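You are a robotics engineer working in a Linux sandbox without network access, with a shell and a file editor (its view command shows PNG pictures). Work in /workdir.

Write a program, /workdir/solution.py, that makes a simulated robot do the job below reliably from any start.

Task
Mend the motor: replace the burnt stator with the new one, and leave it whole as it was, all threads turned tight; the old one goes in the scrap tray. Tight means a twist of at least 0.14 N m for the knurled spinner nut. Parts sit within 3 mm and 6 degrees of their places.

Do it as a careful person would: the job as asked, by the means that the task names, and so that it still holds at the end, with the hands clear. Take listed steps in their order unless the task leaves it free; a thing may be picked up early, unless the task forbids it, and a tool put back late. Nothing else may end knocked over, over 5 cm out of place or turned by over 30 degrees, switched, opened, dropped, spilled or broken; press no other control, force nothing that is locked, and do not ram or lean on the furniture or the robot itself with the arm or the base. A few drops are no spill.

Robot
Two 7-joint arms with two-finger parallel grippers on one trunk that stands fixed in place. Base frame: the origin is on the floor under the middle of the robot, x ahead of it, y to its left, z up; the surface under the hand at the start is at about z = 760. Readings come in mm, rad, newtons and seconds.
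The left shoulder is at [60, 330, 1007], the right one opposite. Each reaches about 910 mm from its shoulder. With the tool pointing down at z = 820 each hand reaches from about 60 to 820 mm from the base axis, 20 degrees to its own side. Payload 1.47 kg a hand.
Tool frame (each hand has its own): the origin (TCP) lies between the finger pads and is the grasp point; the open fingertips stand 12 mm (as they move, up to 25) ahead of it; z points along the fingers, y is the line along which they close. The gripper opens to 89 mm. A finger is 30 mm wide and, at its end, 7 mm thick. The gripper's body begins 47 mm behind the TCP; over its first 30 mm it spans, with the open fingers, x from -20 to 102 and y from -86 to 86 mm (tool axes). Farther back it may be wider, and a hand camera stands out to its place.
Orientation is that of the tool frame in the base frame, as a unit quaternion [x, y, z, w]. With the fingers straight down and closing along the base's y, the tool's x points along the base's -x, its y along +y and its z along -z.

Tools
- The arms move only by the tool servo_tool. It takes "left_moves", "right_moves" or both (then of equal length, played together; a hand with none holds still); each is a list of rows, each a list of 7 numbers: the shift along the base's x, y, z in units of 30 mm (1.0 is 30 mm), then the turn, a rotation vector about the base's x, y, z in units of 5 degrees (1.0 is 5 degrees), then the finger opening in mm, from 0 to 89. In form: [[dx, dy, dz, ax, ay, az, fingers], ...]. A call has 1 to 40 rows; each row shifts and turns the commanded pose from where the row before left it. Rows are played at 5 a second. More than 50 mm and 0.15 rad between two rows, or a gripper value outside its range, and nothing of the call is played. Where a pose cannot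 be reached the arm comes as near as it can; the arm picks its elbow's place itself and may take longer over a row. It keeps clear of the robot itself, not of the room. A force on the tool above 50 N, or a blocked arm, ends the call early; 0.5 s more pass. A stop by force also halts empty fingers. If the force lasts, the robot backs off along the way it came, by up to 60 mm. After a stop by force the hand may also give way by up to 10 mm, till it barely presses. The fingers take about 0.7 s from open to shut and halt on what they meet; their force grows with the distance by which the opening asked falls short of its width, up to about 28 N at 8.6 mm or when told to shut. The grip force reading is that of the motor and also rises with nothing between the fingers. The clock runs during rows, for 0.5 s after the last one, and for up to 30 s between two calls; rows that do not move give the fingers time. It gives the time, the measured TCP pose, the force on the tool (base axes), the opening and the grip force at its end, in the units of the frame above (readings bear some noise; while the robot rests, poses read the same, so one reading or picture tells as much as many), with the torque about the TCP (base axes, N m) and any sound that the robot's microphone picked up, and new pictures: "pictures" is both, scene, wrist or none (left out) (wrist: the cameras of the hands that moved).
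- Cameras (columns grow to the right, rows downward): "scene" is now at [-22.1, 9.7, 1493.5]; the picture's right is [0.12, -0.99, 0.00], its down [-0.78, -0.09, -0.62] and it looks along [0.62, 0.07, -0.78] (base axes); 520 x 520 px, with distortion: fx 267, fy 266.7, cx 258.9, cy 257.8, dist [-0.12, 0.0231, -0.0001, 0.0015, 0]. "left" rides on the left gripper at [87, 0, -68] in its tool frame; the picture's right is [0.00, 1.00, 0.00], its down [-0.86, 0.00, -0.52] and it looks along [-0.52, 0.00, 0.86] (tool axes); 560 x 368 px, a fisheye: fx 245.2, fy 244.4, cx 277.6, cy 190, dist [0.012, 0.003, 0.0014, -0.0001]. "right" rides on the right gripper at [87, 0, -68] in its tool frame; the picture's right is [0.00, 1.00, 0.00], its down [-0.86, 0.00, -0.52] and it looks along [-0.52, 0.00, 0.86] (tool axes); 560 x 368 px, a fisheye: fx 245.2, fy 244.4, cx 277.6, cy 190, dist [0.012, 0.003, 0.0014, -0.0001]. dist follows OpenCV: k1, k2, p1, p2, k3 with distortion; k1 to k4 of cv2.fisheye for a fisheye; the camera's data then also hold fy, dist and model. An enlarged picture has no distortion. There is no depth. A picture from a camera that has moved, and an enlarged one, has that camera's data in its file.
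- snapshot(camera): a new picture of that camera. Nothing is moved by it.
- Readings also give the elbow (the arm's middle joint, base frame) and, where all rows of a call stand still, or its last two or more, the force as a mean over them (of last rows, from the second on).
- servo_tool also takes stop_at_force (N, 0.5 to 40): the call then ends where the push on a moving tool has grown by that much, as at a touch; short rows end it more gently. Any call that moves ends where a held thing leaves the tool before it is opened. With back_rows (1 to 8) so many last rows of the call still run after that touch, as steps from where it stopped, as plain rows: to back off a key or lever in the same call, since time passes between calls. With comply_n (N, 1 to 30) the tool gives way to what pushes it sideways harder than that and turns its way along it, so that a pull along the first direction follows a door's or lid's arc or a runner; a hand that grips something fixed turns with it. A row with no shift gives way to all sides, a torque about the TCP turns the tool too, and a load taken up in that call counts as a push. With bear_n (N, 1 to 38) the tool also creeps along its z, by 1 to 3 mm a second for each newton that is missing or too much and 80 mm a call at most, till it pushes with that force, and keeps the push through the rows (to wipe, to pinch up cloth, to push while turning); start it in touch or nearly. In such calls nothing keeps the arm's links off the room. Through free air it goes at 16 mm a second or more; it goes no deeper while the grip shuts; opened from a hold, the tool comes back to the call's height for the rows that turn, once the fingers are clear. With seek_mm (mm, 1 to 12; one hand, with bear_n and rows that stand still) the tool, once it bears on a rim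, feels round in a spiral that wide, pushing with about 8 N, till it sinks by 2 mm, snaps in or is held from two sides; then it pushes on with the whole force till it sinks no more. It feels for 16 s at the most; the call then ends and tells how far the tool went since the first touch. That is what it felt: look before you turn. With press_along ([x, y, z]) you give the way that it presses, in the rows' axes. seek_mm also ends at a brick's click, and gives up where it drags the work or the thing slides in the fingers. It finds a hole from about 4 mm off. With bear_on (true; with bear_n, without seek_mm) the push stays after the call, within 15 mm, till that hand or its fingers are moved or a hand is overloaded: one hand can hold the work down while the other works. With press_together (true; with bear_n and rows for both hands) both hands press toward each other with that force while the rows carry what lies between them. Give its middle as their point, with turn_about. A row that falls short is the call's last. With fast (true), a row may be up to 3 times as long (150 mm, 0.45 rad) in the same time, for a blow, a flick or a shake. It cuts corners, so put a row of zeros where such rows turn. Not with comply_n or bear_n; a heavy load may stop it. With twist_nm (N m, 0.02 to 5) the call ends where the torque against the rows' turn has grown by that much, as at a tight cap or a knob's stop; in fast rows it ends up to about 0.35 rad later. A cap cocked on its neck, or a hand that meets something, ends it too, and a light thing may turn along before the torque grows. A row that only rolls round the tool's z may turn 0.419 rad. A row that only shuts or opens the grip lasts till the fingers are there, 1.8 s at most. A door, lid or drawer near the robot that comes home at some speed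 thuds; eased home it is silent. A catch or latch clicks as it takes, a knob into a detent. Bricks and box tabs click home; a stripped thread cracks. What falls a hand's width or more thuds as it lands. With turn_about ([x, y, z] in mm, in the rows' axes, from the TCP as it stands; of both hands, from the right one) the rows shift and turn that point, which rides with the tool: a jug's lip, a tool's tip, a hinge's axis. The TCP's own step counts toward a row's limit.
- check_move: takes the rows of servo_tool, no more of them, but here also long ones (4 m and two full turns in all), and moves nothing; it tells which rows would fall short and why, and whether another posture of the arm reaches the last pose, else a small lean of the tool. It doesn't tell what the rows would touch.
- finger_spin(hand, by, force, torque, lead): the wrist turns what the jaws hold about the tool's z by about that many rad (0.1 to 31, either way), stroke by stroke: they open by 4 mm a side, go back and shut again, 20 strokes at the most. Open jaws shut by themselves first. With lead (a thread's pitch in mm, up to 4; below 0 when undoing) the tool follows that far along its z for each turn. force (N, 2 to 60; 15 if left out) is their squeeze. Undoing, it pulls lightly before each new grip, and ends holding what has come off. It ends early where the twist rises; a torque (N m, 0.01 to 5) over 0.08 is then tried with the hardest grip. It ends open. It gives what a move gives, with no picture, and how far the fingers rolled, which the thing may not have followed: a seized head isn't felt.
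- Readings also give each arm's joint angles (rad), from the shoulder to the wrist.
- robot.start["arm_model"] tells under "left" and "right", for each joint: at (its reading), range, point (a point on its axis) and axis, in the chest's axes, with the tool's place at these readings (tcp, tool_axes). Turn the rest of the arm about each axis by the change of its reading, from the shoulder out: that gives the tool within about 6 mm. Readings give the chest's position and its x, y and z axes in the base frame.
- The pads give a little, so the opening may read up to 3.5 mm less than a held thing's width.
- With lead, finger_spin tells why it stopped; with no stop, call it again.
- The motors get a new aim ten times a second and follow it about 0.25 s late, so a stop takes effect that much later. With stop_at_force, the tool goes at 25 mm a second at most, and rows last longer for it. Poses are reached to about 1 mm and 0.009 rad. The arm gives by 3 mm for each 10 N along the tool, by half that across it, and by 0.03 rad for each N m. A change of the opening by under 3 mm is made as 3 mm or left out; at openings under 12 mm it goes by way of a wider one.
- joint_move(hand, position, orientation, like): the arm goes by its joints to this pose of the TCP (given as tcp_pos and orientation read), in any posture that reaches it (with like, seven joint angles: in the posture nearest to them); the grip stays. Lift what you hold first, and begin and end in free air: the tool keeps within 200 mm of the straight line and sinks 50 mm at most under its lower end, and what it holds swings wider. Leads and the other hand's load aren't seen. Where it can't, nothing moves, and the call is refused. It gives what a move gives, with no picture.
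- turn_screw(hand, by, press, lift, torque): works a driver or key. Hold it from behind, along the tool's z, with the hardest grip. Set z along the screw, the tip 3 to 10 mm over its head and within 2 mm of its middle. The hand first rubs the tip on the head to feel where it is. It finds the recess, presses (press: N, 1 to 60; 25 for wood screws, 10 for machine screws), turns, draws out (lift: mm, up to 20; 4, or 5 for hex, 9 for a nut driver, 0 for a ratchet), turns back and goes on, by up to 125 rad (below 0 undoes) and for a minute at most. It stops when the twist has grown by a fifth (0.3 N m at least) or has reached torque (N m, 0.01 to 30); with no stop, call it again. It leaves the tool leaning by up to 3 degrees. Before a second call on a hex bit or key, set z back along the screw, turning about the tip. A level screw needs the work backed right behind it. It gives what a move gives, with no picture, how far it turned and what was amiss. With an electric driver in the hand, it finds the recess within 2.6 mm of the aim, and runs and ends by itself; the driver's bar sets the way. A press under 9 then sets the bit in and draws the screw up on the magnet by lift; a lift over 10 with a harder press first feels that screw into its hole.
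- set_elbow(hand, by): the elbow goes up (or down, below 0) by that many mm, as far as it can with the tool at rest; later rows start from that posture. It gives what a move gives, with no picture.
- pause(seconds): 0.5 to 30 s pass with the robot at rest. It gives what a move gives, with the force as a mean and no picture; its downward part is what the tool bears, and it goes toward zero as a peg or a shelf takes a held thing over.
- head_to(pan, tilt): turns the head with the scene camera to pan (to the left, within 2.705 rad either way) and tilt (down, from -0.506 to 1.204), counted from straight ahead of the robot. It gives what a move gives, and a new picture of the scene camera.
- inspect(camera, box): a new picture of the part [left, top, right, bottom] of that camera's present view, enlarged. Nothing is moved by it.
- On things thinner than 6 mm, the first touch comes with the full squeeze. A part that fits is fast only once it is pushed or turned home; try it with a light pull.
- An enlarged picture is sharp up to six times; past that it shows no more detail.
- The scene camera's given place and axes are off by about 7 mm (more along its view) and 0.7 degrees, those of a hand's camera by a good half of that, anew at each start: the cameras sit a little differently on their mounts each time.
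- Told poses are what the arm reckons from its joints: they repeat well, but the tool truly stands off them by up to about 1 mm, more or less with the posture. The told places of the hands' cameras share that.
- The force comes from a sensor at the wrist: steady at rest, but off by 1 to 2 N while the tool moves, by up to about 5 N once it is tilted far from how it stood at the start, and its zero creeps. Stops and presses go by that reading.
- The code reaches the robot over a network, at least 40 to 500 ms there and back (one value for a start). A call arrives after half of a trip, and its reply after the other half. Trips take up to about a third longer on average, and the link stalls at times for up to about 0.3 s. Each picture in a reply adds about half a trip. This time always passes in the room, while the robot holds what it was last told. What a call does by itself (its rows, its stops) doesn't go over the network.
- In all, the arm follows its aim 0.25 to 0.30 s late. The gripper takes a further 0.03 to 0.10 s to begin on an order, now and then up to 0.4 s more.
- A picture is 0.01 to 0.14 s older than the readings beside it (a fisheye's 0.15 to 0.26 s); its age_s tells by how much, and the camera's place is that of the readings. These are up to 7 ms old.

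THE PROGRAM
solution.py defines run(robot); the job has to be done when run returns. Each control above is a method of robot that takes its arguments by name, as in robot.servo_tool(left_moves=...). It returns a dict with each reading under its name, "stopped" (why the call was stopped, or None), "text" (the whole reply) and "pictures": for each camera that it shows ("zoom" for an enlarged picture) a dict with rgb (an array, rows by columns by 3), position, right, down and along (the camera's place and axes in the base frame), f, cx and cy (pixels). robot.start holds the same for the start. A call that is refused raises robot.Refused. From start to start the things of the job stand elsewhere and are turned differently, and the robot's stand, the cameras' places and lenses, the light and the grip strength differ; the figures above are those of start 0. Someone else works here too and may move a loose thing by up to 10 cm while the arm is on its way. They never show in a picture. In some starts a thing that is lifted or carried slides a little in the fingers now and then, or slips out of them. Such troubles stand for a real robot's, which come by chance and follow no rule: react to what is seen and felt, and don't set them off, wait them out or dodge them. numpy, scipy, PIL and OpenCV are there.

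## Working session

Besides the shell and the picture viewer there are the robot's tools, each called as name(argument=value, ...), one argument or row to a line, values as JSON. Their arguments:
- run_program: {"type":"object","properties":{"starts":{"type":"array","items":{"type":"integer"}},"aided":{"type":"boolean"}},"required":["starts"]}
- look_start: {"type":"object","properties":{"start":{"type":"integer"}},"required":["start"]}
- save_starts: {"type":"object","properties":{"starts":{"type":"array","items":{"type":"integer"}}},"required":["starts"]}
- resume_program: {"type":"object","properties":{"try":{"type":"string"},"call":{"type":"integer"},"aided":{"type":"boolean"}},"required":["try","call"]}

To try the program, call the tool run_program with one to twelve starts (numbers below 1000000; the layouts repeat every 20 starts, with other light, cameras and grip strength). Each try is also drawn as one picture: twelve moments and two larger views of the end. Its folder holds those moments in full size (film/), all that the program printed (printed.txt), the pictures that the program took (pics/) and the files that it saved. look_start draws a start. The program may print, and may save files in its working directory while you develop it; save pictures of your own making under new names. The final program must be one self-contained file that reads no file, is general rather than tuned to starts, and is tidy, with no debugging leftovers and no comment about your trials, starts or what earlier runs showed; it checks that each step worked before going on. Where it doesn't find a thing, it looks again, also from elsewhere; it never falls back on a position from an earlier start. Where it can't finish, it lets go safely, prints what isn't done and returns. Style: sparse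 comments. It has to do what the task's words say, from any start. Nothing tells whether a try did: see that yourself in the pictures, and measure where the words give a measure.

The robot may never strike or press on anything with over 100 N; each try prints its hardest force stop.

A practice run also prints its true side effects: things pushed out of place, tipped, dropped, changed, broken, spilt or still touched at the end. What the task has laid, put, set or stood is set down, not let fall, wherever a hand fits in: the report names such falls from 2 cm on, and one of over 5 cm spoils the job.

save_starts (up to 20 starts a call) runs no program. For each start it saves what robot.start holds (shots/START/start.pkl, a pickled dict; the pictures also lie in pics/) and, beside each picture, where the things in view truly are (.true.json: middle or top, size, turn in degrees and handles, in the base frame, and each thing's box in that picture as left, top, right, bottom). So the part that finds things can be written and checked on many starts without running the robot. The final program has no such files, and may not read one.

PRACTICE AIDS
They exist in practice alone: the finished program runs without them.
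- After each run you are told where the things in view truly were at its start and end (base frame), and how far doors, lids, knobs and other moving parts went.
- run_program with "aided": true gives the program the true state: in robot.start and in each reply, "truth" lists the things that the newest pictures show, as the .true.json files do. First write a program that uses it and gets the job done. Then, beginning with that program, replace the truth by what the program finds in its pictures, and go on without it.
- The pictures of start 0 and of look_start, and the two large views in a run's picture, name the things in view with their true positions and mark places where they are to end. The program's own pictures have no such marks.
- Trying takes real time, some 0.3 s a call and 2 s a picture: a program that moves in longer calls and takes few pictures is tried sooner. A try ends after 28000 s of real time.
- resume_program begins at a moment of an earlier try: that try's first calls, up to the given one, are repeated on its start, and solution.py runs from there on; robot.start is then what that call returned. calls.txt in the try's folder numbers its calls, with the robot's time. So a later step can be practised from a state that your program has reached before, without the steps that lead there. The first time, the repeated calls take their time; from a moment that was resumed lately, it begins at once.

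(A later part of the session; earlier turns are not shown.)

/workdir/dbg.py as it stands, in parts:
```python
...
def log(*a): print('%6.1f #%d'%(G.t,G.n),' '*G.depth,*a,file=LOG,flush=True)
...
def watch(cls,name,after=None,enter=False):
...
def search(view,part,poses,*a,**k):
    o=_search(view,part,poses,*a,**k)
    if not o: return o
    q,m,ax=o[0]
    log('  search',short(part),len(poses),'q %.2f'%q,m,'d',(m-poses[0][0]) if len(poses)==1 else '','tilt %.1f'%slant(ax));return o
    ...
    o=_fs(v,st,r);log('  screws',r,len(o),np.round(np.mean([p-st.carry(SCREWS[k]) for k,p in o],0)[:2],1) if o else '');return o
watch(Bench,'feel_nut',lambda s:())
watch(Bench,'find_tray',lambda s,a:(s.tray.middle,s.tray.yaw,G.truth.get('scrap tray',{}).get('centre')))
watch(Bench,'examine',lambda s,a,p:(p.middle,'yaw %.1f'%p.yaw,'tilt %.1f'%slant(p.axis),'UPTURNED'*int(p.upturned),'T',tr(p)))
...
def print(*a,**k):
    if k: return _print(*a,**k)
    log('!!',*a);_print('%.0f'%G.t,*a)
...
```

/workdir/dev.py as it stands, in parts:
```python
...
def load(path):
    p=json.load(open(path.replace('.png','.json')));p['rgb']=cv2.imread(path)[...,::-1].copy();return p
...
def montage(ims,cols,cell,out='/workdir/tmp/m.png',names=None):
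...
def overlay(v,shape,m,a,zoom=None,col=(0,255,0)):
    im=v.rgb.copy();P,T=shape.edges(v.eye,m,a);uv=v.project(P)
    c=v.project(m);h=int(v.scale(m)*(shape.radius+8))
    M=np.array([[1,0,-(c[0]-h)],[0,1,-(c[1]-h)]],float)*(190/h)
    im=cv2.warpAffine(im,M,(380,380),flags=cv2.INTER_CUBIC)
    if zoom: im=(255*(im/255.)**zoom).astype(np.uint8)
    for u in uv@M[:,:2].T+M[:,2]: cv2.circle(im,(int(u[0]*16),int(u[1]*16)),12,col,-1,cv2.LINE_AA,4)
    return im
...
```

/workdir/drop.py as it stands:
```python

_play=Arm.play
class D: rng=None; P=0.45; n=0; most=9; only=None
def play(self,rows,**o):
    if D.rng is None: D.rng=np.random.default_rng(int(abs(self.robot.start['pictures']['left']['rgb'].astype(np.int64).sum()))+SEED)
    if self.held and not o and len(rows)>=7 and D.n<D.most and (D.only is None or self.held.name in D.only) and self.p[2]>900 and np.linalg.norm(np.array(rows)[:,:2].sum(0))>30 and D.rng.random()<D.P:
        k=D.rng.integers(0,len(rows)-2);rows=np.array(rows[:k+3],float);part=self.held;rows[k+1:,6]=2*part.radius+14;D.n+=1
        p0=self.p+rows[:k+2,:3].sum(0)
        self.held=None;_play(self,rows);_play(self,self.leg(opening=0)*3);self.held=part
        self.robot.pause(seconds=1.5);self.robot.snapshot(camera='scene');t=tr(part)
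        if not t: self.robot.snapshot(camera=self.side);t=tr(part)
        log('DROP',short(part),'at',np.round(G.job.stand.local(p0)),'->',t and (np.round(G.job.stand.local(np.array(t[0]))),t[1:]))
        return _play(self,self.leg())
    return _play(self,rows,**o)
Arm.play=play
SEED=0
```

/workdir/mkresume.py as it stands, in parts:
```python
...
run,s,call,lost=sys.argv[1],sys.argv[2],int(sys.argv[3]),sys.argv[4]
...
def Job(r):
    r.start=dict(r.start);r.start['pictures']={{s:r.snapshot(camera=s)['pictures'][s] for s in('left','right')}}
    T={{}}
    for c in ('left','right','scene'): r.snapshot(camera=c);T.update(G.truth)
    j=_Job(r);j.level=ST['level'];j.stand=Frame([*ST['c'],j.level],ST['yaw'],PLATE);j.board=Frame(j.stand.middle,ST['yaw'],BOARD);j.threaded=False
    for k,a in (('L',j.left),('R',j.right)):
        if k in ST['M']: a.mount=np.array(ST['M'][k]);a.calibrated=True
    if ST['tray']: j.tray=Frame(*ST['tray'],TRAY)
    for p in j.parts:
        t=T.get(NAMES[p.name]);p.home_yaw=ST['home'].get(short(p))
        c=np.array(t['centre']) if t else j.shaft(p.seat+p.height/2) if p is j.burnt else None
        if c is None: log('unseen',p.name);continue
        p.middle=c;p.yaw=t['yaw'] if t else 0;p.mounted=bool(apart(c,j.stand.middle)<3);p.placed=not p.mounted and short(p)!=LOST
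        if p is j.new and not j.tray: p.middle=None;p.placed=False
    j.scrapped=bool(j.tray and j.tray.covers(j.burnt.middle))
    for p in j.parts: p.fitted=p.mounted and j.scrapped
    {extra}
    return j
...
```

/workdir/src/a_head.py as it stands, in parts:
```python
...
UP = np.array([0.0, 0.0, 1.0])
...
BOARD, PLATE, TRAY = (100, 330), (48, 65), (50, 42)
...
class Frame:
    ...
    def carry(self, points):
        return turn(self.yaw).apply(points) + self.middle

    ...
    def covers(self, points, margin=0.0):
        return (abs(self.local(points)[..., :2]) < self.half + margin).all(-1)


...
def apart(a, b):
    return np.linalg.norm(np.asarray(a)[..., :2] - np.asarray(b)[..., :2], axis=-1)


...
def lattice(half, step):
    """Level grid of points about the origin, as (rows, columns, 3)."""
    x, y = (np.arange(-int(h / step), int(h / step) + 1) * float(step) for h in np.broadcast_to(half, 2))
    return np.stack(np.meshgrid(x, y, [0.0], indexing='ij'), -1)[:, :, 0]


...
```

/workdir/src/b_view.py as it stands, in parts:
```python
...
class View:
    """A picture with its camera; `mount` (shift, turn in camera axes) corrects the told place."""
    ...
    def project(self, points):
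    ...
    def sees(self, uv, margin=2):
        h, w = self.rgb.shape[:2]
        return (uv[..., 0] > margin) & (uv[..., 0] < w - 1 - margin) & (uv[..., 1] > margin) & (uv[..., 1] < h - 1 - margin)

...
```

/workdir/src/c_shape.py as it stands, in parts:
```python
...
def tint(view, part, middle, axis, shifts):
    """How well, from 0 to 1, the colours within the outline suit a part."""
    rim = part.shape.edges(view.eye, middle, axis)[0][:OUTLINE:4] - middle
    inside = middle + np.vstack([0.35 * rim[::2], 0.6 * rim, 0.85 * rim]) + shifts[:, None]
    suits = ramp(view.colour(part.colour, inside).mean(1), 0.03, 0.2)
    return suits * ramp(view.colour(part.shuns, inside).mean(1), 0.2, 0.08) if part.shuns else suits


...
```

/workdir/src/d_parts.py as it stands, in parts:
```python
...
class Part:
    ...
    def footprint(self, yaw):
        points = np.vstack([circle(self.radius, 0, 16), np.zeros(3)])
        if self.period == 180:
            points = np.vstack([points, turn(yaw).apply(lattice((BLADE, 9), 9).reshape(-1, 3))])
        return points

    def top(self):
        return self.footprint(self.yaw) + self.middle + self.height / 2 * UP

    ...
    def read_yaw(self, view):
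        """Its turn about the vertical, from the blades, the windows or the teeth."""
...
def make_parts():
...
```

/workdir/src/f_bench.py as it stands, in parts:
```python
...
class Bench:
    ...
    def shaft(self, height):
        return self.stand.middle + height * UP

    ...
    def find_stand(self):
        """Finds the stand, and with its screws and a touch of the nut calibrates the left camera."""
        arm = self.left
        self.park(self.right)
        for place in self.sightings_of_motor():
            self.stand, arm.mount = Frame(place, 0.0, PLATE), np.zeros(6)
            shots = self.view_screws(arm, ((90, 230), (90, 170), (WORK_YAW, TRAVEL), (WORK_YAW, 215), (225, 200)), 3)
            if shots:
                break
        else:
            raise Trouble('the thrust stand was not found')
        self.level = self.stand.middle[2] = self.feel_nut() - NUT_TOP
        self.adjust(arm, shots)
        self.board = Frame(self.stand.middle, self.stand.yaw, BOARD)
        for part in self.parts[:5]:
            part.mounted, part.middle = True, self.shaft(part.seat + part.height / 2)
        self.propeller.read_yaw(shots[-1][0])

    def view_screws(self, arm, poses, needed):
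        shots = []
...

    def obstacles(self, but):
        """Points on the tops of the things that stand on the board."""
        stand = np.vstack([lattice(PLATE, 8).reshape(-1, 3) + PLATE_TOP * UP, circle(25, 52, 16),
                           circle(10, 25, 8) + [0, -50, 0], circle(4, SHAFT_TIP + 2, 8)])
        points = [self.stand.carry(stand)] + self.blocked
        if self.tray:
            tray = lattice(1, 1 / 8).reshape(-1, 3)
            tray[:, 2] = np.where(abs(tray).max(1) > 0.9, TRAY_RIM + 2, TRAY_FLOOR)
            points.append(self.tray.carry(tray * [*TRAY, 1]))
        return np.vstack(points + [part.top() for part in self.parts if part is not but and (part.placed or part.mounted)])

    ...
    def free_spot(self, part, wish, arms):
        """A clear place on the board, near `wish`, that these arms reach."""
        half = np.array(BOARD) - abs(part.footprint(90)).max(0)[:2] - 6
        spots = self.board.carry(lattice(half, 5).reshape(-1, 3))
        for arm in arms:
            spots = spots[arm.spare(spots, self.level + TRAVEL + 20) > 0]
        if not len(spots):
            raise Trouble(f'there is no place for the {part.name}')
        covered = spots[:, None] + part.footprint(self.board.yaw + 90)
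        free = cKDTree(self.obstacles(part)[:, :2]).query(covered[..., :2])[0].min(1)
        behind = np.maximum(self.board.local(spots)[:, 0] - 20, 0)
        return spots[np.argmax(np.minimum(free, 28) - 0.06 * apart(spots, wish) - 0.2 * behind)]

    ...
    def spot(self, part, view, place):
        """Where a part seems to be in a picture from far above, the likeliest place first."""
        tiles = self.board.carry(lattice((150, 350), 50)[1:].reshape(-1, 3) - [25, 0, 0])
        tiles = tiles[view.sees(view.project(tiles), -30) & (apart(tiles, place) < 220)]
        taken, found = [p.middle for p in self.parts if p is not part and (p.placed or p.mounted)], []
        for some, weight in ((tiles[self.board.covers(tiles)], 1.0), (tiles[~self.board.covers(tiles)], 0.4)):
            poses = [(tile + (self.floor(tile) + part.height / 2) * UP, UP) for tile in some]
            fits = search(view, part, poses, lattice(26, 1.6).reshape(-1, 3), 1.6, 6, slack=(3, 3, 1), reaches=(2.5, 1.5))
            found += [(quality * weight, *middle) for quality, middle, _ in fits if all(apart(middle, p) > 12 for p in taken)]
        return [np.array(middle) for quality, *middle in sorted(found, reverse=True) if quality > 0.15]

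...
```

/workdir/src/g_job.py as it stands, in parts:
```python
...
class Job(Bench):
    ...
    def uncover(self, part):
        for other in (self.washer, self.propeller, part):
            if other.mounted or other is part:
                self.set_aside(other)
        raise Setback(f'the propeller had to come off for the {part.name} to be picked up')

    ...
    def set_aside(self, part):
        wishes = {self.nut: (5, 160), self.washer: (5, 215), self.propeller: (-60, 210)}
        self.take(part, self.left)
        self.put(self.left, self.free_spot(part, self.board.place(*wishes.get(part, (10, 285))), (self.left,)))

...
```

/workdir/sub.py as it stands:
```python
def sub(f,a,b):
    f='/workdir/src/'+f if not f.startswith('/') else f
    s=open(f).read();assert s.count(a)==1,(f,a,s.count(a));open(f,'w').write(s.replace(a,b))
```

```bash
cd /workdir && cat runs/029_start120/log.txt | cut -c1-170 | grep -v search | head -22; sed -n 9,16p runs/029_start120/cl.txt | cut -c1-150
```

```text
   0.0 #5  > set_aside propeller
 189.8 #9   spot propeller -> ([492.7 204.  774. ],[454.3  26.3 774.2],[556.   98.9 788.2]) T ([494.0, 204.0, 774.0], -105.0, 0)
 193.9 #12   examine L propeller -> True [492.9 204.1 774.6] yaw 74.9 tilt 0.0  T ([494.0, 204.0, 774.0], -105.0, 0)
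 200.9 #16   examine L propeller -> True [492.7 203.2 774.6] yaw 75.0 tilt 0.0  T ([494.0, 204.0, 774.0], -105.0, 0)
 200.9 #16    > make_room L propeller [492.7 203.2 795.5] _
 210.1 #20     lower -> 0.30 [503.4 241.7 795.8] [0.  0.1 0.1]
 214.2 #22  !! Again: there was no room beside the propeller
 214.2 #22  > set_aside propeller
 218.0 #26   examine L propeller -> True [476.  206.1 774.6] yaw 101.3 tilt 0.0  T ([477.0, 207.0, 774.0], -78.0, 0)
 226.0 #31   examine L propeller -> True [476.4 206.1 774.6] yaw 101.7 tilt 0.0  T ([477.0, 207.0, 774.0], -78.0, 0)
 231.6 #34    lower -> 3.50 [476.8 205.9 799. ] [0.1 0.1 0.3]
 233.7 #36   grasp L propeller -> None w 22.1 yaw -78 off [ 0.5 -0.  24.3]
 233.7 #36   > put L [498.3 356.1 769.1]
 240.1 #39    lower -> 0.00 [497.9 356.1 798.9] [ 0.3 -0.3  0.7]
 241.7 #40  !! The motor is mended
202.3 #17 l servo 2 [493.3 204.4 926.7] F [0.1 0.  0.2] M [0.0, 0.02, 0.01] w 37.9 j7 92 el 319  
203.1 #18 l servo 1 [503.2 241.6 926.4] F [0.1 0.2 0. ] M [-0.04, 0.02, 0.01] w 30.5 j7 87 el 323  
208.3 #19 l servo 23 [503.2 241.3 815.7] F [ 0.4  0.  -0.1] M [-0.01, 0.06, 0.01] w 30.5 j7 82 el 291  
210.1 #20 l servo 6 [503.4 241.7 795.8] F [0.  0.1 0.1] M [-0.01, -0.01, 0.02] w 30.5 j7 80 el 280  
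212.4 #21 l servo 8 [466.7 251.7 797.1] F [ 2.2 -0.6  2.8] M [-0.05, -0.05, 0.04] w 30.7 j7 82 el 298  
214.2 #22 l servo 5 [465.6 252.2 830.9] F [0.1 0.2 0.1] M [-0.02, 0.02, 0.01] w 37.7 j7 85 el 313  
215.4 #23 l servo 3 [465.9 252.6 927.3] F [ 0.  -0.1  0.1] M [0.01, 0.02, 0.0] w 37.7 j7 89 el 344  
217.0 #24 l servo 4 [470.  209.4 846.7] F [0.1 0.  0. ] M [0.0, 0.02, 0.01] w 37.7 j7 90 el 307  
```

```bash
cd /workdir && python mkresume.py 021 122 121 propeller "j.steps=lambda: [] if j.propeller.placed and j.board.local(j.propeller.middle)[1]>150 else [('x',j.set_aside,j.propeller)]"
```

```text
(no output)
```

resume_program(
  try="021_start122",
  call=121,
  aided=true,
)

```text
start 122: the program ran to its end; ended at 299 s after 37 calls; force stops 0; side effects: none; picture: runs/030_start122/film.png
truly, at the start (base frame, mm): new stator middle [562.0, 200.0, 777.0], turned 101.0 degrees; motor bell middle [657.0, 246.0, 831.0], turned -90.0 degrees; long carbon propeller middle [657.0, 246.0, 849.0], turned -90.0 degrees; red drive washer middle [657.0, 246.0, 859.0], turned -90.0 degrees; knurled spinner nut middle [657.0, 246.0, 877.0], turned -90.0 degrees; scrap tray top [677.0, -16.0, 773.0], turned -90.0 degrees; thrust stand middle [657.0, 246.0, 821.0], turned -90.0 degrees; teal kit board middle [657.0, 246.0, 764.0], turned -90.0 degrees
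truly, at the end (base frame, mm): new stator middle [562.0, 200.0, 777.0], turned 100.0 degrees; motor bell middle [657.0, 246.0, 831.0], turned -90.0 degrees; long carbon propeller middle [596.0, 456.0, 774.0], turned -90.0 degrees; red drive washer middle [660.0, 461.0, 773.0], turned -37.0 degrees; knurled spinner nut middle [661.0, 406.0, 783.0], turned -84.0 degrees; scrap tray top [677.0, -16.0, 773.0], turned -90.0 degrees
truly, parts that move: yaw stick turns from 0 (shut) to 25 (open) degrees: -0 at the start, -0 to -0 on the way, -0 at the end; throttle stick turns from 0 (shut) to 25 (open) degrees: -0 at the start, -0 to -0 on the way, -0 at the end; remote's PHOTO button slides from 0 (shut) to 2 (open) mm: -0 at the start, -0 to -0 on the way, -0 at the end; remote's COMPASS button slides from 0 (shut) to 2 (open) mm: -0 at the start, -0 to -0 on the way, -0 at the end; remote's LEVEL button slides from 0 (shut) to 2 (open) mm: -0 at the start, -0 to -0 on the way, -0 at the end; remote's MOTORS button slides from 0 (shut) to 2 (open) mm: -0 at the start, -0 to -0 on the way, -0 at the end; remote's POWER button slides from 0 (shut) to 2 (open) mm: -0 at the start, -0 to -0 on the way, -0 at the end; camera tilt slider slides from 0 (shut) to 32 (open) mm: 0 at the start, 0 to 0 on the way, 0 at the end
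272 Again: there was no room beside the propeller
295 The motor is mended
```

```bash
cd /workdir && cat runs/030_start122/log.txt | cut -c1-170 | grep -v search | head -22; python mkresume.py 021 121 93 washer "j.steps=lambda: [] if j.washer.placed and j.board.local(j.washer.middle)[1]>150 else [('x',j.set_aside,j.washer)]"
```

```text
   0.0 #5  > set_aside propeller
 238.7 #9   spot propeller -> ([588.8 321.5 774.6],[571.7 211.9 774.1],[616.  306.1 788. ]) T ([590.0, 321.0, 774.0], -83.0, 0)
 244.8 #12   examine L propeller -> True [589.3 321.4 774.4] yaw 97.9 tilt 0.0  T ([590.0, 321.0, 774.0], -83.0, 0)
 254.4 #17   examine L propeller -> True [589.3 321.2 774.4] yaw 98.0 tilt 0.0  T ([590.0, 321.0, 774.0], -83.0, 0)
 254.4 #17    > make_room L propeller [589.3 321.2 795.3] _
 266.3 #21     lower -> 1.10 [584.5 361.  796.4] [-0.2  0.3 -0.3]
 272.0 #23  !! Again: there was no room beside the propeller
 272.0 #23  > set_aside propeller
 277.1 #27   examine L propeller -> True [569.5 317.4 774.4] yaw 106.4 tilt 0.0  T ([571.0, 318.0, 774.0], -74.0, 0)
 282.6 #29    lower -> -0.10 [569.9 317.2 795.2] [-0.5  0.   0.1]
 285.5 #31   grasp L propeller -> None w 22.0 yaw -74 off [ 0.1 -0.  21.2]
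 285.5 #31   > put L [594.8 455.9 768.9]
 293.1 #34    lower -> 0.10 [595.4 455.9 795.7] [-0.2  0.1  0.1]
 295.1 #35  !! The motor is mended
```

resume_program(
  try="021_start121",
  call=93,
  aided=true,
)

```text
start 121: the program crashed; ended at 160 s after 9 calls; force stops 0; side effects: none; picture: runs/031_start121/film.png
truly, at the start (base frame, mm): new stator middle [439.0, 42.0, 777.0], turned -164.0 degrees; motor bell middle [507.0, 146.0, 831.0], turned -90.0 degrees; long carbon propeller middle [507.0, 146.0, 849.0], turned -90.0 degrees; knurled spinner nut middle [507.0, 146.0, 877.0], turned -90.0 degrees; scrap tray top [488.0, -65.0, 773.0], turned -125.0 degrees; scrap tray middle [488.0, -65.0, 781.0], turned -125.0 degrees; thrust stand middle [507.0, 146.0, 821.0], turned -90.0 degrees; teal kit board middle [507.0, 146.0, 764.0], turned -90.0 degrees
truly, at the end (base frame, mm): new stator middle [439.0, 42.0, 777.0], turned -164.0 degrees; motor bell middle [507.0, 146.0, 831.0], turned -90.0 degrees; long carbon propeller middle [507.0, 146.0, 849.0], turned -90.0 degrees; red drive washer middle [480.0, 233.0, 773.0], turned -157.0 degrees; knurled spinner nut middle [512.0, 306.0, 783.0], turned -56.0 degrees; burnt stator middle [507.0, 146.0, 828.0], turned -90.0 degrees; scrap tray top [488.0, -65.0, 773.0], turned -125.0 degrees; thrust stand middle [507.0, 146.0, 821.0], turned -90.0 degrees; teal kit board middle [507.0, 146.0, 764.0], turned -90.0 degrees; motor leaflet middle [725.0, 146.0, 875.0], turned -90.0 degrees; remote's PHOTO button middle [700.0, 371.0, 793.0], slid to -0.0 (shut 0.0, open 2.0); remote's COMPASS button middle [697.0, 399.0, 793.0], slid to -0.0 (shut 0.0, open 2.0); remote's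 LEVEL button middle [693.0, 427.0, 793.0], slid to -0.0 (shut 0.0, open 2.0); yaw stick middle [745.0, 375.0, 810.0], turned to -0.0 degrees (shut 0.0, open 25.0); remote's MOTORS button middle [690.0, 455.0, 793.0], slid to -0.0 (shut 0.0, open 2.0); scrap tray middle [488.0, -65.0, 781.0], turned -125.0 degrees
truly, parts that move: yaw stick turns from 0 (shut) to 25 (open) degrees: -0 at the start, -0 to -0 on the way, -0 at the end; rear left drone arm turns from 0 (shut) to 52 (open) degrees: 52 at the start, 52 to 52 on the way, 52 at the end; dotted left-hand rear propeller turns from 0 (shut) to 360 (open) degrees: -0 at the start, -0 to -0 on the way, -0 at the end; throttle stick turns from 0 (shut) to 25 (open) degrees: -0 at the start, -0 to -0 on the way, -0 at the end; remote's PHOTO button slides from 0 (shut) to 2 (open) mm: -0 at the start, -0 to -0 on the way, -0 at the end; remote's COMPASS button slides from 0 (shut) to 2 (open) mm: -0 at the start, -0 to -0 on the way, -0 at the end; remote's LEVEL button slides from 0 (shut) to 2 (open) mm: -0 at the start, -0 to -0 on the way, -0 at the end; remote's MOTORS button slides from 0 (shut) to 2 (open) mm: -0 at the start, -0 to -0 on the way, -0 at the end
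^^^^^^^
  File "solution.py", line 1077, in set_aside
    self.take(part, self.left)
    ~~~~~~~~~^^^^^^^^^^^^^^^^^
  File "solution.py", line 957, in take
    self.uncover(part)
    ~~~~~~~~~~~~^^^^^^
  File "solution.py", line 1346, in g
    try: o=f(s,*a,**k)
           ~^^^^^^^^^^
  File "solution.py", line 964, in uncover
    self.set_aside(other)
    ~~~~~~~~~~~~~~^^^^^^^
  File "solution.py", line 1346, in g
    try: o=f(s,*a,**k)
           ~^^^^^^^^^^
  File "solution.py", line 1077, in set_aside
    self.take(part, self.left)
    ~~~~~~~~~^^^^^^^^^^^^^^^^^
  File "solution.py", line 957, in take
    self.uncover(part)
    ~~~~~~~~~~~~^^^^^^
  File "solution.py", line 1346, in g
    try: o=f(s,*a,**k)
           ~^^^^^^^^^^
  File "solution.py", line 964, in uncover
    self.set_aside(other)
    ~~~~~~~~~~~~~~^^^^^^^
  File "solution.py", line 1346, in g
    try: o=f(s,*a,**k)
           ~^^^^^^^^^^
  File "solution.py", line 1077, in set_aside
    self.take(part, self.left)
    ~~~~~~~~~^^^^^^^^^^^^^^^^^
  File "solution.py", line 954, in take
    elif hand := self.locate(part, arm):
                 ~~~~~~~~~~~^^^^^^^^^^^
  File "solution.py", line 928, in locate
    if self.propeller.mounted and apart(self.propeller.top(), part.middle).min() < 42:
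                                        ~~~~~~~~~~~~~~~~~~^^
  File "solution.py", line 319, in top
    return self.footprint(self.yaw) + self.middle + self.height / 2 * UP
           ~~~~~~~~~~~~~~^^^^^^^^^^
  File "solution.py", line 315, in footprint
    points = np.vstack([points, turn(yaw).apply(lattice((BLADE, 9), 9).reshape(-1, 3))])
                                                ~~~~~~~^^^^^^^^^^^^^^^
  File "solution.py", line 90, in lattice
    x, y = (np.arange(-int(h / step), int(h / step) + 1) * float(step) for h in np.broadcast_to(half, 2))
                                                                                ~~~~~~~~~~~~~~~^^^^^^^^^
    return _broadcast_to(array, shape, subok=subok, readonly=True)
    shape = tuple(shape) if np.iterable(shape) else (shape,)
                            ~~~~~~~~~~~^^^^^^^
RecursionError: maximum recursion depth exceeded
```

```bash
cd /workdir && cat runs/031_start121/log.txt | cut -c1-170 | grep -v search | head -32
```

```text
   0.0 #5  > set_aside washer
 159.2 #9   spot washer -> ([478.7 232.7 772.5],[478.5 230.4 772.8],[478.1 240.8 773. ]) T ([480.0, 233.0, 773.0], -157.0, 0)
 159.2 #9   > uncover washer
 159.2 #9    > set_aside washer
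 159.2 #9     > uncover washer
 159.2 #9      > set_aside washer
 159.2 #9       > uncover washer
 159.2 #9        > set_aside washer
 159.2 #9         > uncover washer
 159.2 #9          > set_aside washer
 159.2 #9           > uncover washer
 159.2 #9            > set_aside washer
 159.2 #9             > uncover washer
 159.2 #9              > set_aside washer
 159.2 #9               > uncover washer
 159.2 #9                > set_aside washer
 159.2 #9                 > uncover washer
 159.2 #9                  > set_aside washer
 159.2 #9                   > uncover washer
 159.2 #9                    > set_aside washer
 159.2 #9                     > uncover washer
 159.2 #9                      > set_aside washer
 159.2 #9                       > uncover washer
 159.2 #9                        > set_aside washer
 159.2 #9                         > uncover washer
 159.2 #9                          > set_aside washer
 159.2 #9                           > uncover washer
 159.2 #9                            > set_aside washer
 159.2 #9                             > uncover washer
 159.2 #9                              > set_aside washer
 159.2 #9                               > uncover washer
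 159.2 #9                                > set_aside washer
```

```bash
cd /workdir && python - <<'E'
from sub import sub
sub('g_job.py','''        for other in (self.washer, self.propeller, part):
            if other.mounted or other is part:
                self.set_aside(other)
        raise''','''        for other in (self.washer, self.propeller):
            if other.mounted:
                self.set_aside(other)
        self.set_aside(part)
        raise''')
E
python mkresume.py 021 121 93 washer "j.steps=lambda: [] if j.washer.placed and j.board.local(j.washer.middle)[1]>150 else [('x',j.set_aside,j.washer)]"
```

```text
(no output)
```

resume_program(
  try="021_start121",
  call=93,
  aided=true,
)

```text
start 121: the program ran to its end; ended at 205 s after 35 calls; force stops 0; side effects: none; picture: runs/032_start121/film.png
truly, at the start (base frame, mm): new stator middle [439.0, 42.0, 777.0], turned -164.0 degrees; motor bell middle [507.0, 146.0, 831.0], turned -90.0 degrees; long carbon propeller middle [507.0, 146.0, 849.0], turned -90.0 degrees; knurled spinner nut middle [507.0, 146.0, 877.0], turned -90.0 degrees; scrap tray top [488.0, -65.0, 773.0], turned -125.0 degrees; scrap tray middle [488.0, -65.0, 781.0], turned -125.0 degrees; thrust stand middle [507.0, 146.0, 821.0], turned -90.0 degrees; teal kit board middle [507.0, 146.0, 764.0], turned -90.0 degrees
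truly, at the end (base frame, mm): new stator middle [439.0, 42.0, 777.0], turned -164.0 degrees; motor bell middle [507.0, 146.0, 831.0], turned -90.0 degrees; long carbon propeller middle [437.0, 361.0, 774.0], turned -90.0 degrees; red drive washer middle [512.0, 361.0, 773.0], turned -158.0 degrees; knurled spinner nut middle [512.0, 306.0, 783.0], turned -56.0 degrees; scrap tray top [488.0, -65.0, 773.0], turned -125.0 degrees; memory card middle [411.0, 604.0, 765.0], turned -3.0 degrees; memory card middle [438.0, 604.0, 765.0], turned 0.0 degrees; memory card middle [465.0, 604.0, 765.0], turned 3.0 degrees; usb stick middle [532.0, 604.0, 768.0], turned 6.0 degrees; parts tray middle [532.0, 677.0, 777.0], turned 0.0 degrees
truly, parts that move: remote's PHOTO button slides from 0 (shut) to 2 (open) mm: -0 at the start, -0 to -0 on the way, -0 at the end; remote's COMPASS button slides from 0 (shut) to 2 (open) mm: -0 at the start, -0 to -0 on the way, -0 at the end; remote's LEVEL button slides from 0 (shut) to 2 (open) mm: -0 at the start, -0 to -0 on the way, -0 at the end; remote's MOTORS button slides from 0 (shut) to 2 (open) mm: -0 at the start, -0 to -0 on the way, -0 at the end; yaw stick turns from 0 (shut) to 25 (open) degrees: -0 at the start, -0 to -0 on the way, -0 at the end; camera tilt slider slides from 0 (shut) to 32 (open) mm: 0 at the start, 0 to 0 on the way, 0 at the end; remote's POWER button slides from 0 (shut) to 2 (open) mm: -0 at the start, -0 to -0 on the way, -0 at the end
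202 Again: the propeller had to come off for the drive washer to be picked up
202 The motor is mended
```

```bash
cd /workdir && cat runs/032_start121/log.txt | cut -c1-170 | grep -v search | head -32; python mkresume.py 021 131 79 nut "j.steps=lambda: [] if j.nut.placed and j.board.local(j.nut.middle)[1]>150 else [('x',j.set_aside,j.nut)]"
```

```text
   0.0 #5  > set_aside washer
 159.2 #9   spot washer -> ([478.6 232.8 772.6],[478.4 230.6 773. ],[479.1 230.5 772.6]) T ([480.0, 233.0, 773.0], -157.0, 0)
 159.2 #9   > uncover washer
 159.2 #9    > set_aside propeller
 162.8 #12         screws 5 4 [-0.3 -0.3]
 162.8 #12      see_stand -> True (5, 2) [506.1 145.9]
 162.8 #13     on_shaft propeller -> -0.09 [506.  145.8] yaw 90.5 T ([507.0, 146.0, 849.0], -90.0, 0)
 168.4 #15      lower -> -0.50 [506.2 145.7 870. ] [ 0.3 -0.2  0. ]
 172.3 #17     grasp L propeller -> None w 22.0 yaw -89 off [ 0.1 -0.  20.8]
 172.3 #17     > put L [436.9 361.2 769.1]
 179.1 #20      lower -> 0.10 [437.  360.5 795.5] [ 0.6 -0.3  0.3]
 180.9 #21    > set_aside washer
 185.4 #25     examine L washer -> True [478.7 232.9 773.1] yaw -157.0 tilt 0.0  T ([480.0, 233.0, 773.0], -157.0, 0)
 190.4 #27      lower -> -0.10 [479.  232.6 795.1] [ 0.3 -0.3 -0.1]
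 192.9 #29     grasp L washer -> None w 21.7 yaw -90 off [ 0.3 -0.  22. ]
 192.9 #29     > put L [511.9 360.9 769.1]
 199.7 #32      lower -> -0.40 [511.7 360.7 794.7] [ 0.6 -0.5  0.6]
 201.6 #33  !! Again: the propeller had to come off for the drive washer to be picked up
 201.6 #33  !! The motor is mended
```

resume_program(
  try="021_start131",
  call=79,
  aided=true,
)

```text
start 131: the program ran to its end; ended at 215 s after 77 calls; force stops 0; side effects: none; picture: runs/033_start131/film.png
truly, at the start (base frame, mm): new stator middle [509.0, 134.0, 777.0], turned 81.0 degrees; motor bell middle [607.0, 196.0, 831.0], turned -90.0 degrees; long carbon propeller middle [607.0, 196.0, 849.0], turned -90.0 degrees; red drive washer middle [607.0, 196.0, 859.0], turned -90.0 degrees; knurled spinner nut middle [607.0, 196.0, 877.0], turned -90.0 degrees; scrap tray top [650.0, 50.0, 773.0], turned -15.0 degrees; scrap tray middle [650.0, 50.0, 781.0], turned -15.0 degrees; thrust stand middle [607.0, 196.0, 821.0], turned -90.0 degrees; lid middle [784.0, -55.0, 866.0], turned -90.0 degrees; teal kit board middle [607.0, 196.0, 764.0], turned -90.0 degrees; memory card middle [511.0, 654.0, 765.0], turned -3.0 degrees; memory card middle [538.0, 654.0, 765.0], turned 0.0 degrees; memory card middle [565.0, 654.0, 765.0], turned 3.0 degrees; propeller tub middle [784.0, -55.0, 814.0], turned -90.0 degrees
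truly, at the end (base frame, mm): new stator middle [509.0, 134.0, 777.0], turned 81.0 degrees; motor bell middle [607.0, 196.0, 831.0], turned -90.0 degrees; long carbon propeller middle [607.0, 196.0, 849.0], turned -84.0 degrees; knurled spinner nut middle [720.0, 278.0, 774.0], turned -115.0 degrees; scrap tray top [650.0, 50.0, 773.0], turned -15.0 degrees; memory card middle [538.0, 654.0, 765.0], turned 0.0 degrees; memory card middle [565.0, 654.0, 765.0], turned 3.0 degrees
truly, parts that move: yaw stick turns from 0 (shut) to 25 (open) degrees: -0 at the start, -0 to -0 on the way, -0 at the end; rear left drone arm turns from 0 (shut) to 52 (open) degrees: 52 at the start, 52 to 52 on the way, 52 at the end; dotted left-hand rear propeller turns from 0 (shut) to 360 (open) degrees: -0 at the start, -0 to -0 on the way, -0 at the end; throttle stick turns from 0 (shut) to 25 (open) degrees: -0 at the start, -0 to -0 on the way, -0 at the end; remote's PHOTO button slides from 0 (shut) to 2 (open) mm: -0 at the start, -0 to -0 on the way, -0 at the end; remote's COMPASS button slides from 0 (shut) to 2 (open) mm: -0 at the start, -0 to -0 on the way, -0 at the end; remote's LEVEL button slides from 0 (shut) to 2 (open) mm: -0 at the start, -0 to -0 on the way, -0 at the end; remote's MOTORS button slides from 0 (shut) to 2 (open) mm: -0 at the start, -0 to -0 on the way, -0 at the end
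210 Stopped: the propeller was not found. Not done: x
```

```bash
cd /workdir && cat runs/033_start131/log.txt | cut -c1-170 | grep -v search | head -32
```

```text
   0.0 #5  unseen drive washer
   0.0 #5  > set_aside nut
 123.6 #9   spot nut -> ([616.1 158.  797.1],[618.7 142.9 797.1],[617.4 154.4 797.3]) T ([720.0, 278.0, 774.0], -115.0, 0)
 123.6 #9   > uncover nut
 123.6 #9    > set_aside propeller
 126.3 #12         screws 5 4 [ 0.  -0.7]
 126.3 #12      see_stand -> True (5, 2) [606.6 195.7]
 128.8 #16     on_shaft propeller -> None [606.9 195. ] yaw -84.0 T ([607.0, 196.0, 849.0], -84.0, 0)
 131.5 #19     spot propeller -> ([514.3 148.4 774.1],[509.  146.6 774.2],[586.5 173.8 788.5]) T ([607.0, 196.0, 849.0], -84.0, 0)
 135.2 #22     examine L propeller -> False [514.3 148.4 774.1] yaw -84.0 tilt 0.0  T ([607.0, 196.0, 849.0], -84.0, 0)
 141.1 #26     spot propeller -> ([643.8 138.3 788.5],[590.4 203.4 787.9],[520.6 131.5 774.4]) T ([607.0, 196.0, 849.0], -84.0, 0)
 144.7 #29     examine L propeller -> False [643.8 138.3 788.5] yaw -84.0 tilt 0.0  T ([607.0, 196.0, 849.0], -84.0, 0)
 148.8 #32     spot propeller -> ([586.2 142.3 788.3],[623.6 168.6 788.1],[505.8 131.6 773.7]) T ([607.0, 196.0, 849.0], -84.0, 0)
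 152.5 #35     examine L propeller -> False [586.2 142.3 788.3] yaw -84.0 tilt 0.0  T ([607.0, 196.0, 849.0], -84.0, 0)
 155.9 #38     spot propeller -> ([509.2 134.5 774.8],[521.7 129.7 774.2],[516.1 144.1 774.4]) T ([607.0, 196.0, 849.0], -84.0, 0)
 159.5 #41     examine L propeller -> False [509.2 134.5 774.8] yaw -84.0 tilt 0.0  T ([607.0, 196.0, 849.0], -84.0, 0)
 164.5 #45     spot propeller -> ([569.6 264.5 788.7],[643.2 265.1 788.7],[640.8 271.3 788.2]) T ([607.0, 196.0, 849.0], -84.0, 0)
 168.4 #48     examine L propeller -> False [569.6 264.5 788.7] yaw -84.0 tilt 0.0  T ([607.0, 196.0, 849.0], -84.0, 0)
 173.3 #52     spot propeller -> () T ([607.0, 196.0, 849.0], -84.0, 0)
 179.1 #55     spot propeller -> ([510.6 133.8 774.8],[586.1 214.5 788.6],[516.6 144.  774.4]) T ([607.0, 196.0, 849.0], -84.0, 0)
 184.8 #58     examine L propeller -> False [510.6 133.8 774.8] yaw -84.0 tilt 0.0  T ([607.0, 196.0, 849.0], -84.0, 0)
 190.5 #62     spot propeller -> ([569.7 134.9 788.1],[644.4 135.5 788.1],[591.  229.3 787.8]) T ([607.0, 196.0, 849.0], -84.0, 0)
 194.9 #65     examine L propeller -> False [569.7 134.9 788.1] yaw -84.0 tilt 0.0  T ([607.0, 196.0, 849.0], -84.0, 0)
 201.1 #69     spot propeller -> () T ([607.0, 196.0, 849.0], -84.0, 0)
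 206.0 #72     spot propeller -> ([643.2 127.3 788.6],[569.8 126.3 788.8],[508.  135.8 774.1]) T ([607.0, 196.0, 849.0], -84.0, 0)
 209.9 #75     examine L propeller -> False [643.2 127.3 788.6] yaw -84.0 tilt 0.0  T ([607.0, 196.0, 849.0], -84.0, 0)
 209.9 #75  !! Stopped: the propeller was not found. Not done: x
```

```bash
cd /workdir && rm -f tmp/m.png && grep -E "#9 " runs/033_start131/log.txt | head -4 | cut -c1-140; python - <<'E'
from dev import *
M=None
for l in open('runs/021_start131/log.txt'):
    m=re.search(r'adjust (L) -> True .*?\] \[(.*?)\] \[(.*?)\]',l)
    if m: M=np.r_[np.array(m[2].split(),float),np.radians(np.array(m[3].split(),float)/10)]
fs=sorted(glob.glob('runs/033_start131/pics/*_zoom.png'))
nut=make_parts()[0];ims=[]
for f in fs[:14]:
    v=View(load(f),M);m=np.array([719.5,278,774.])
    if v.sees(v.project(m),10):
        q,mm,ax=search(v,nut,[(m,UP)],lattice(8,1.6).reshape(-1,3),1.6,3,slack=(3,3,1),reaches=(2.5,1.5))[0]
        print(f[-12:],'%.2f'%q,mm,tint(v,nut,mm,ax,np.zeros((1,3))))
        ims+=[v.rgb,overlay(v,nut.shape,mm,ax)]
montage(ims[:8],4,400)
E
```

```text
 123.6 #9      search nut 27 q 0.42 [616.1 158.  797.1] d  tilt 0.0
 123.6 #9      search nut 9 q 0.55 [718.9 277.8 773.7] d  tilt 0.0
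 123.6 #9   spot nut -> ([616.1 158.  797.1],[618.7 142.9 797.1],[617.4 154.4 797.3]) T ([720.0, 278.0, 774.0], -115.0, 0)
 123.6 #9   > uncover nut
108_zoom.png 0.56 [718.95 277.78 773.68] [1.]
119_zoom.png 0.52 [719.08 277.85 773.93] [1.]
127_zoom.png 0.50 [719.18 277.03 773.99] [1.]
134_zoom.png 0.51 [718.97 278.18 773.62] [1.]
149_zoom.png 0.57 [718.43 279.17 773.85] [1.]
```

View /workdir/tmp/m.png

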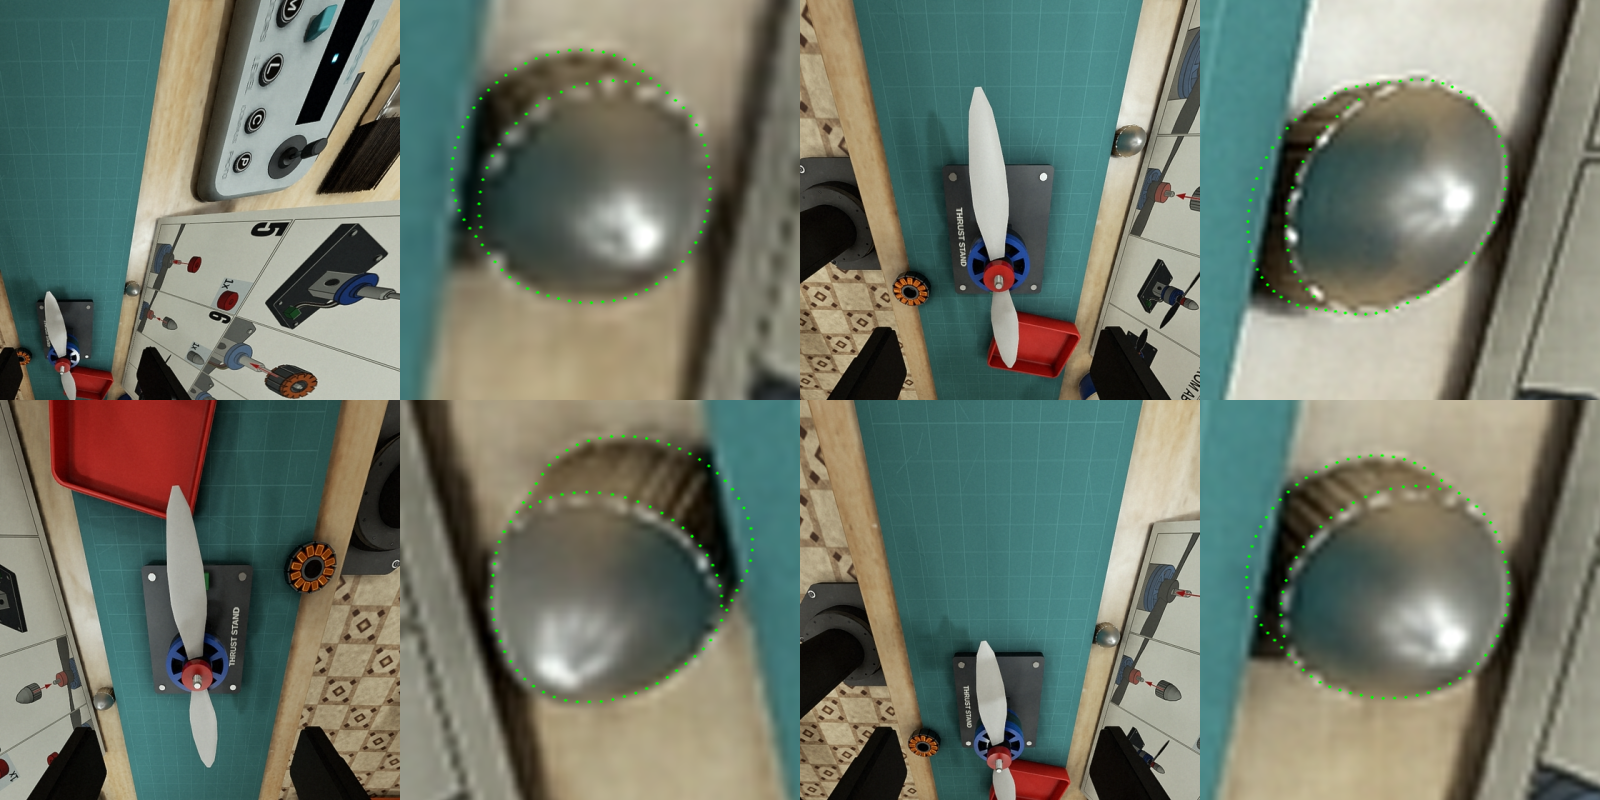

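```bash
cd /workdir && python - <<'E'
from sub import sub
sub('f_bench.py',"(tiles[~self.board.covers(tiles)], 0.4)):","(tiles[~self.board.covers(tiles)], 0.6)):")
sub('f_bench.py','''            found += [(quality * weight, *middle) for quality, middle, _ in fits if all(apart(middle, p) > 12 for p in taken)]
''','''            found += [(quality * weight * (0.5 if self.covered(middle) else 1), *middle)
                      for quality, middle, _ in fits if all(apart(middle, p) > 12 for p in taken)]
''')
sub('f_bench.py','''            if self.propeller.mounted and apart(self.propeller.top(), part.middle).min() < 42:
''','''            if self.covered(part.middle):
''')
sub('f_bench.py','''    def obstacles(self, but):''','''    def covered(self, point):
        """Whether the blades over that point keep the hand from it."""
        return self.propeller.mounted and apart(self.propeller.top(), point).min() < 42

    def obstacles(self, but):''')
sub('f_bench.py','''        self.propeller.read_yaw(shots[-1][0])
''','''        self.propeller.read_yaw(shots[-1][0])
        self.propeller.home_yaw = self.propeller.yaw
''')
sub('/workdir/mkresume.py',"j.shaft(p.seat+p.height/2) if p is j.burnt else None","j.shaft(p.seat+p.height/2) if p is j.burnt or (p is j.washer and LOST=='nut') else None")
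sub('/workdir/dbg.py',"watch(Bench,'feel_nut',lambda s:())","watch(Bench,'feel_nut',lambda s:())\nwatch(Bench,'find_stand',lambda s:('prop yaw %.1f'%s.propeller.yaw,))")
E
python mkresume.py 021 131 79 nut "j.steps=lambda: [] if j.nut.placed and j.board.local(j.nut.middle)[1]>150 else [('x',j.set_aside,j.nut)]"
```

```text
(no output)
```

resume_program(
  try="021_start131",
  call=79,
  aided=true,
)

```text
start 131: the program ran to its end; ended at 175 s after 42 calls; force stops 0; side effects: none; picture: runs/034_start131/film.png
truly, at the start (base frame, mm): new stator middle [509.0, 134.0, 777.0], turned 81.0 degrees; motor bell middle [607.0, 196.0, 831.0], turned -90.0 degrees; long carbon propeller middle [607.0, 196.0, 849.0], turned -90.0 degrees; red drive washer middle [607.0, 196.0, 859.0], turned -90.0 degrees; knurled spinner nut middle [607.0, 196.0, 877.0], turned -90.0 degrees; scrap tray top [650.0, 50.0, 773.0], turned -15.0 degrees; scrap tray middle [650.0, 50.0, 781.0], turned -15.0 degrees; thrust stand middle [607.0, 196.0, 821.0], turned -90.0 degrees; lid middle [784.0, -55.0, 866.0], turned -90.0 degrees; teal kit board middle [607.0, 196.0, 764.0], turned -90.0 degrees; memory card middle [511.0, 654.0, 765.0], turned -3.0 degrees; memory card middle [538.0, 654.0, 765.0], turned 0.0 degrees; memory card middle [565.0, 654.0, 765.0], turned 3.0 degrees; propeller tub middle [784.0, -55.0, 814.0], turned -90.0 degrees
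truly, at the end (base frame, mm): new stator middle [509.0, 134.0, 777.0], turned 81.0 degrees; motor bell middle [607.0, 196.0, 831.0], turned -90.0 degrees; long carbon propeller middle [607.0, 196.0, 849.0], turned -84.0 degrees; knurled spinner nut middle [611.0, 355.0, 783.0], turned -175.0 degrees; scrap tray top [650.0, 50.0, 773.0], turned -15.0 degrees; memory card middle [538.0, 654.0, 765.0], turned 0.0 degrees; memory card middle [565.0, 654.0, 765.0], turned 3.0 degrees
truly, parts that move: remote's PHOTO button slides from 0 (shut) to 2 (open) mm: -0 at the start, -0 to -0 on the way, -0 at the end; remote's COMPASS button slides from 0 (shut) to 2 (open) mm: -0 at the start, -0 to -0 on the way, -0 at the end; remote's LEVEL button slides from 0 (shut) to 2 (open) mm: -0 at the start, -0 to -0 on the way, -0 at the end; yaw stick turns from 0 (shut) to 25 (open) degrees: -0 at the start, -0 to -0 on the way, -0 at the end; remote's MOTORS button slides from 0 (shut) to 2 (open) mm: -0 at the start, -0 to -0 on the way, -0 at the end; camera tilt slider slides from 0 (shut) to 32 (open) mm: 0 at the start, 0 to 0 on the way, 0 at the end
140 Again: the spinner nut was missed
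172 The motor is mended
```

```bash
cd /workdir && cat runs/034_start131/log.txt | cut -c1-170 | grep -v search | head -32
```

```text
   0.0 #5  > set_aside nut
 123.6 #9   spot nut -> ([718.7 277.9 773.8],[747.3 267.8 773.5],[753.3 357.1 774.1]) T ([720.0, 278.0, 774.0], -115.0, 0)
 127.4 #12   examine L nut -> True [719.4 277.  774. ] yaw -115.0 tilt 0.0  T ([720.0, 278.0, 774.0], -115.0, 0)
 132.8 #15   examine L nut -> True [719.8 277.2 774. ] yaw -115.0 tilt 0.0  T ([720.0, 278.0, 774.0], -115.0, 0)
 137.9 #18    lower -> 11.74 [719.4 276.3 798.4] [-0.7  0.2  0.2]
 139.7 #20  !! Again: the spinner nut was missed
 139.7 #20  > set_aside nut
 144.2 #24   spot nut -> ([718.8 277.7 773.3],[755.2 357.4 774.2],[749.  268.2 773.8]) T ([720.0, 278.0, 774.0], -115.0, 0)
 148.3 #27   examine L nut -> True [719.5 277.1 774. ] yaw -115.0 tilt 0.0  T ([720.0, 278.0, 774.0], -115.0, 0)
 154.4 #30   examine L nut -> True [719.6 277.3 774. ] yaw -115.0 tilt 0.0  T ([720.0, 278.0, 774.0], -115.0, 0)
 160.8 #34    lower -> 7.94 [720.9 277.4 794.6] [-0.7 -0.3  0.6]
 162.8 #36   grasp L nut -> None w 24.1 yaw -30 off [ 0.9 -0.  20.4]
 162.8 #36   > put L [611.3 355.7 769. ]
 170.4 #39    lower -> 0.20 [611.3 354.4 803.6] [-0.2 -0.2  0. ]
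 172.0 #40  !! The motor is mended
```

```bash
cd /workdir && python - <<'E'
from sub import sub
sub('f_bench.py','''        points = [self.stand.carry(stand)] + self.blocked
''','''        board = lattice(BOARD, 5)
        rim = np.vstack([board[0], board[-1], board[:, 0], board[:, -1]]) - 2 * UP
        points = [self.stand.carry(stand), self.board.carry(rim)] + self.blocked
''')
sub('f_bench.py','''        covered = spots[:, None] + part.footprint(self.board.yaw + 90)
        free = cKDTree(self.obstacles(part)[:, :2]).query(covered[..., :2])[0].min(1)
''','''        others, covered = self.obstacles(part), spots[:, None] + part.footprint(self.board.yaw + 90)
        free = cKDTree(others[others[:, 2] > self.level, :2]).query(covered[..., :2])[0].min(1)
''')
sub('f_bench.py','"""Points on the tops of the things that stand on the board."""','"""Points on the rim of the board and on the tops of the things that stand on it."""')
E
grep -l "" runs/0{1[3-9],20,25}_*/printed.txt | wc -l; grep -iH "slip" runs/0{0,1,20,25}*/printed.txt | cut -c1-130
```

```text
42
runs/018_start10/printed.txt:182 Again: the propeller slipped out of the fingers
runs/018_start10/printed.txt:198 Again: the propeller slipped out of the fingers
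runs/019_start101/printed.txt:294 Again: the propeller slipped out of the fingers
runs/019_start112/printed.txt:140 Again: the spinner nut slipped out of the fingers
runs/025_start205/printed.txt:Again: the propeller slipped out of the fingers
```

```bash
cd /workdir && for r in 018_start10 019_start101 019_start112; do echo == $r; grep -E "!!|spot|examine|> put|> mount" runs/$r/log.txt | grep -B2 -A3 "slipped" | cut -c1-160; done; grep -n "" runs/025_start205/calls.txt | sed -n 1,3p
```

```text
== 018_start10
 157.0 #83   > put L [402.4 399.5 769. ]
 180.8 #95    !! STOP stopped in row 8 (left hand): the held thing left the tool; the commanded pose is now the measured one
 182.2 #96  !! AGAIN the propeller slipped out of the fingers
 193.0 #103   > put L [492.3 404.2 769. ]
 196.7 #105    !! STOP stopped in row 9 (left hand): the held thing left the tool; the commanded pose is now the measured one
 196.7 #105    !! SOUND ['heard: thud']
 198.2 #106  !! AGAIN the propeller slipped out of the fingers
 200.8 #109   spot propeller -> [492.5 413.8 774.6] T ([493.0, 414.0, 774.0], -96.0, 0)
 205.3 #112   examine L propeller -> True [492.6 413.3 774.5] yaw 83.9 tilt 0.0 T ([493.0, 414.0, 774.0], -96.0, 0)
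 214.2 #117  !! AGAIN the propeller was missed
== 019_start101
 287.1 #183   examine L propeller -> True [542.9 355.9 774.9] yaw 89.7 tilt 0.0 T ([542.0, 356.0, 774.0], -91.0, 0)
 293.2 #188   !! STOP stopped in row 1 (left hand): the held thing left the tool; the commanded pose is now the measured one
 294.3 #189  !! AGAIN the propeller slipped out of the fingers
 294.3 #189  > mount propeller
 296.6 #192   spot propeller -> [541.1 356.7 774.8] T ([541.0, 356.0, 774.0], -93.0, 0)
 300.1 #195   examine L propeller -> True [541.5 356.  774.9] yaw 87.6 tilt 0.0 T ([541.0, 356.0, 774.0], -93.0, 0)
== 019_start112
 132.4 #73   > put L [500.9 395.8 769.4]
 138.6 #76     !! STOP stopped in row 5 (left hand): the held thing left the tool; the commanded pose is now the measured one
 139.8 #77  !! AGAIN the spinner nut slipped out of the fingers
 143.6 #81   spot nut -> [504.5 395.1 783.3] T ([505.0, 396.0, 783.0], -46.0, 0)
 147.0 #84   examine L nut -> True [504.3 394.9 783.4] yaw -62.3 tilt 0.0 T ([505.0, 396.0, 783.0], -46.0, 0)
 154.3 #88   > put L [500.9 395.8 769.4]
1:1 4.0 s servo_tool
2:2 6.9 s servo_tool
3:3 8.2 s pause
```

```bash
cd /workdir && cat src/*.py dbg.py drop.py > solution.py && sed -i 's/^SEED=0/SEED=1;D.P=0.4;D.most=4/' solution.py
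```

```text
(no output)
```

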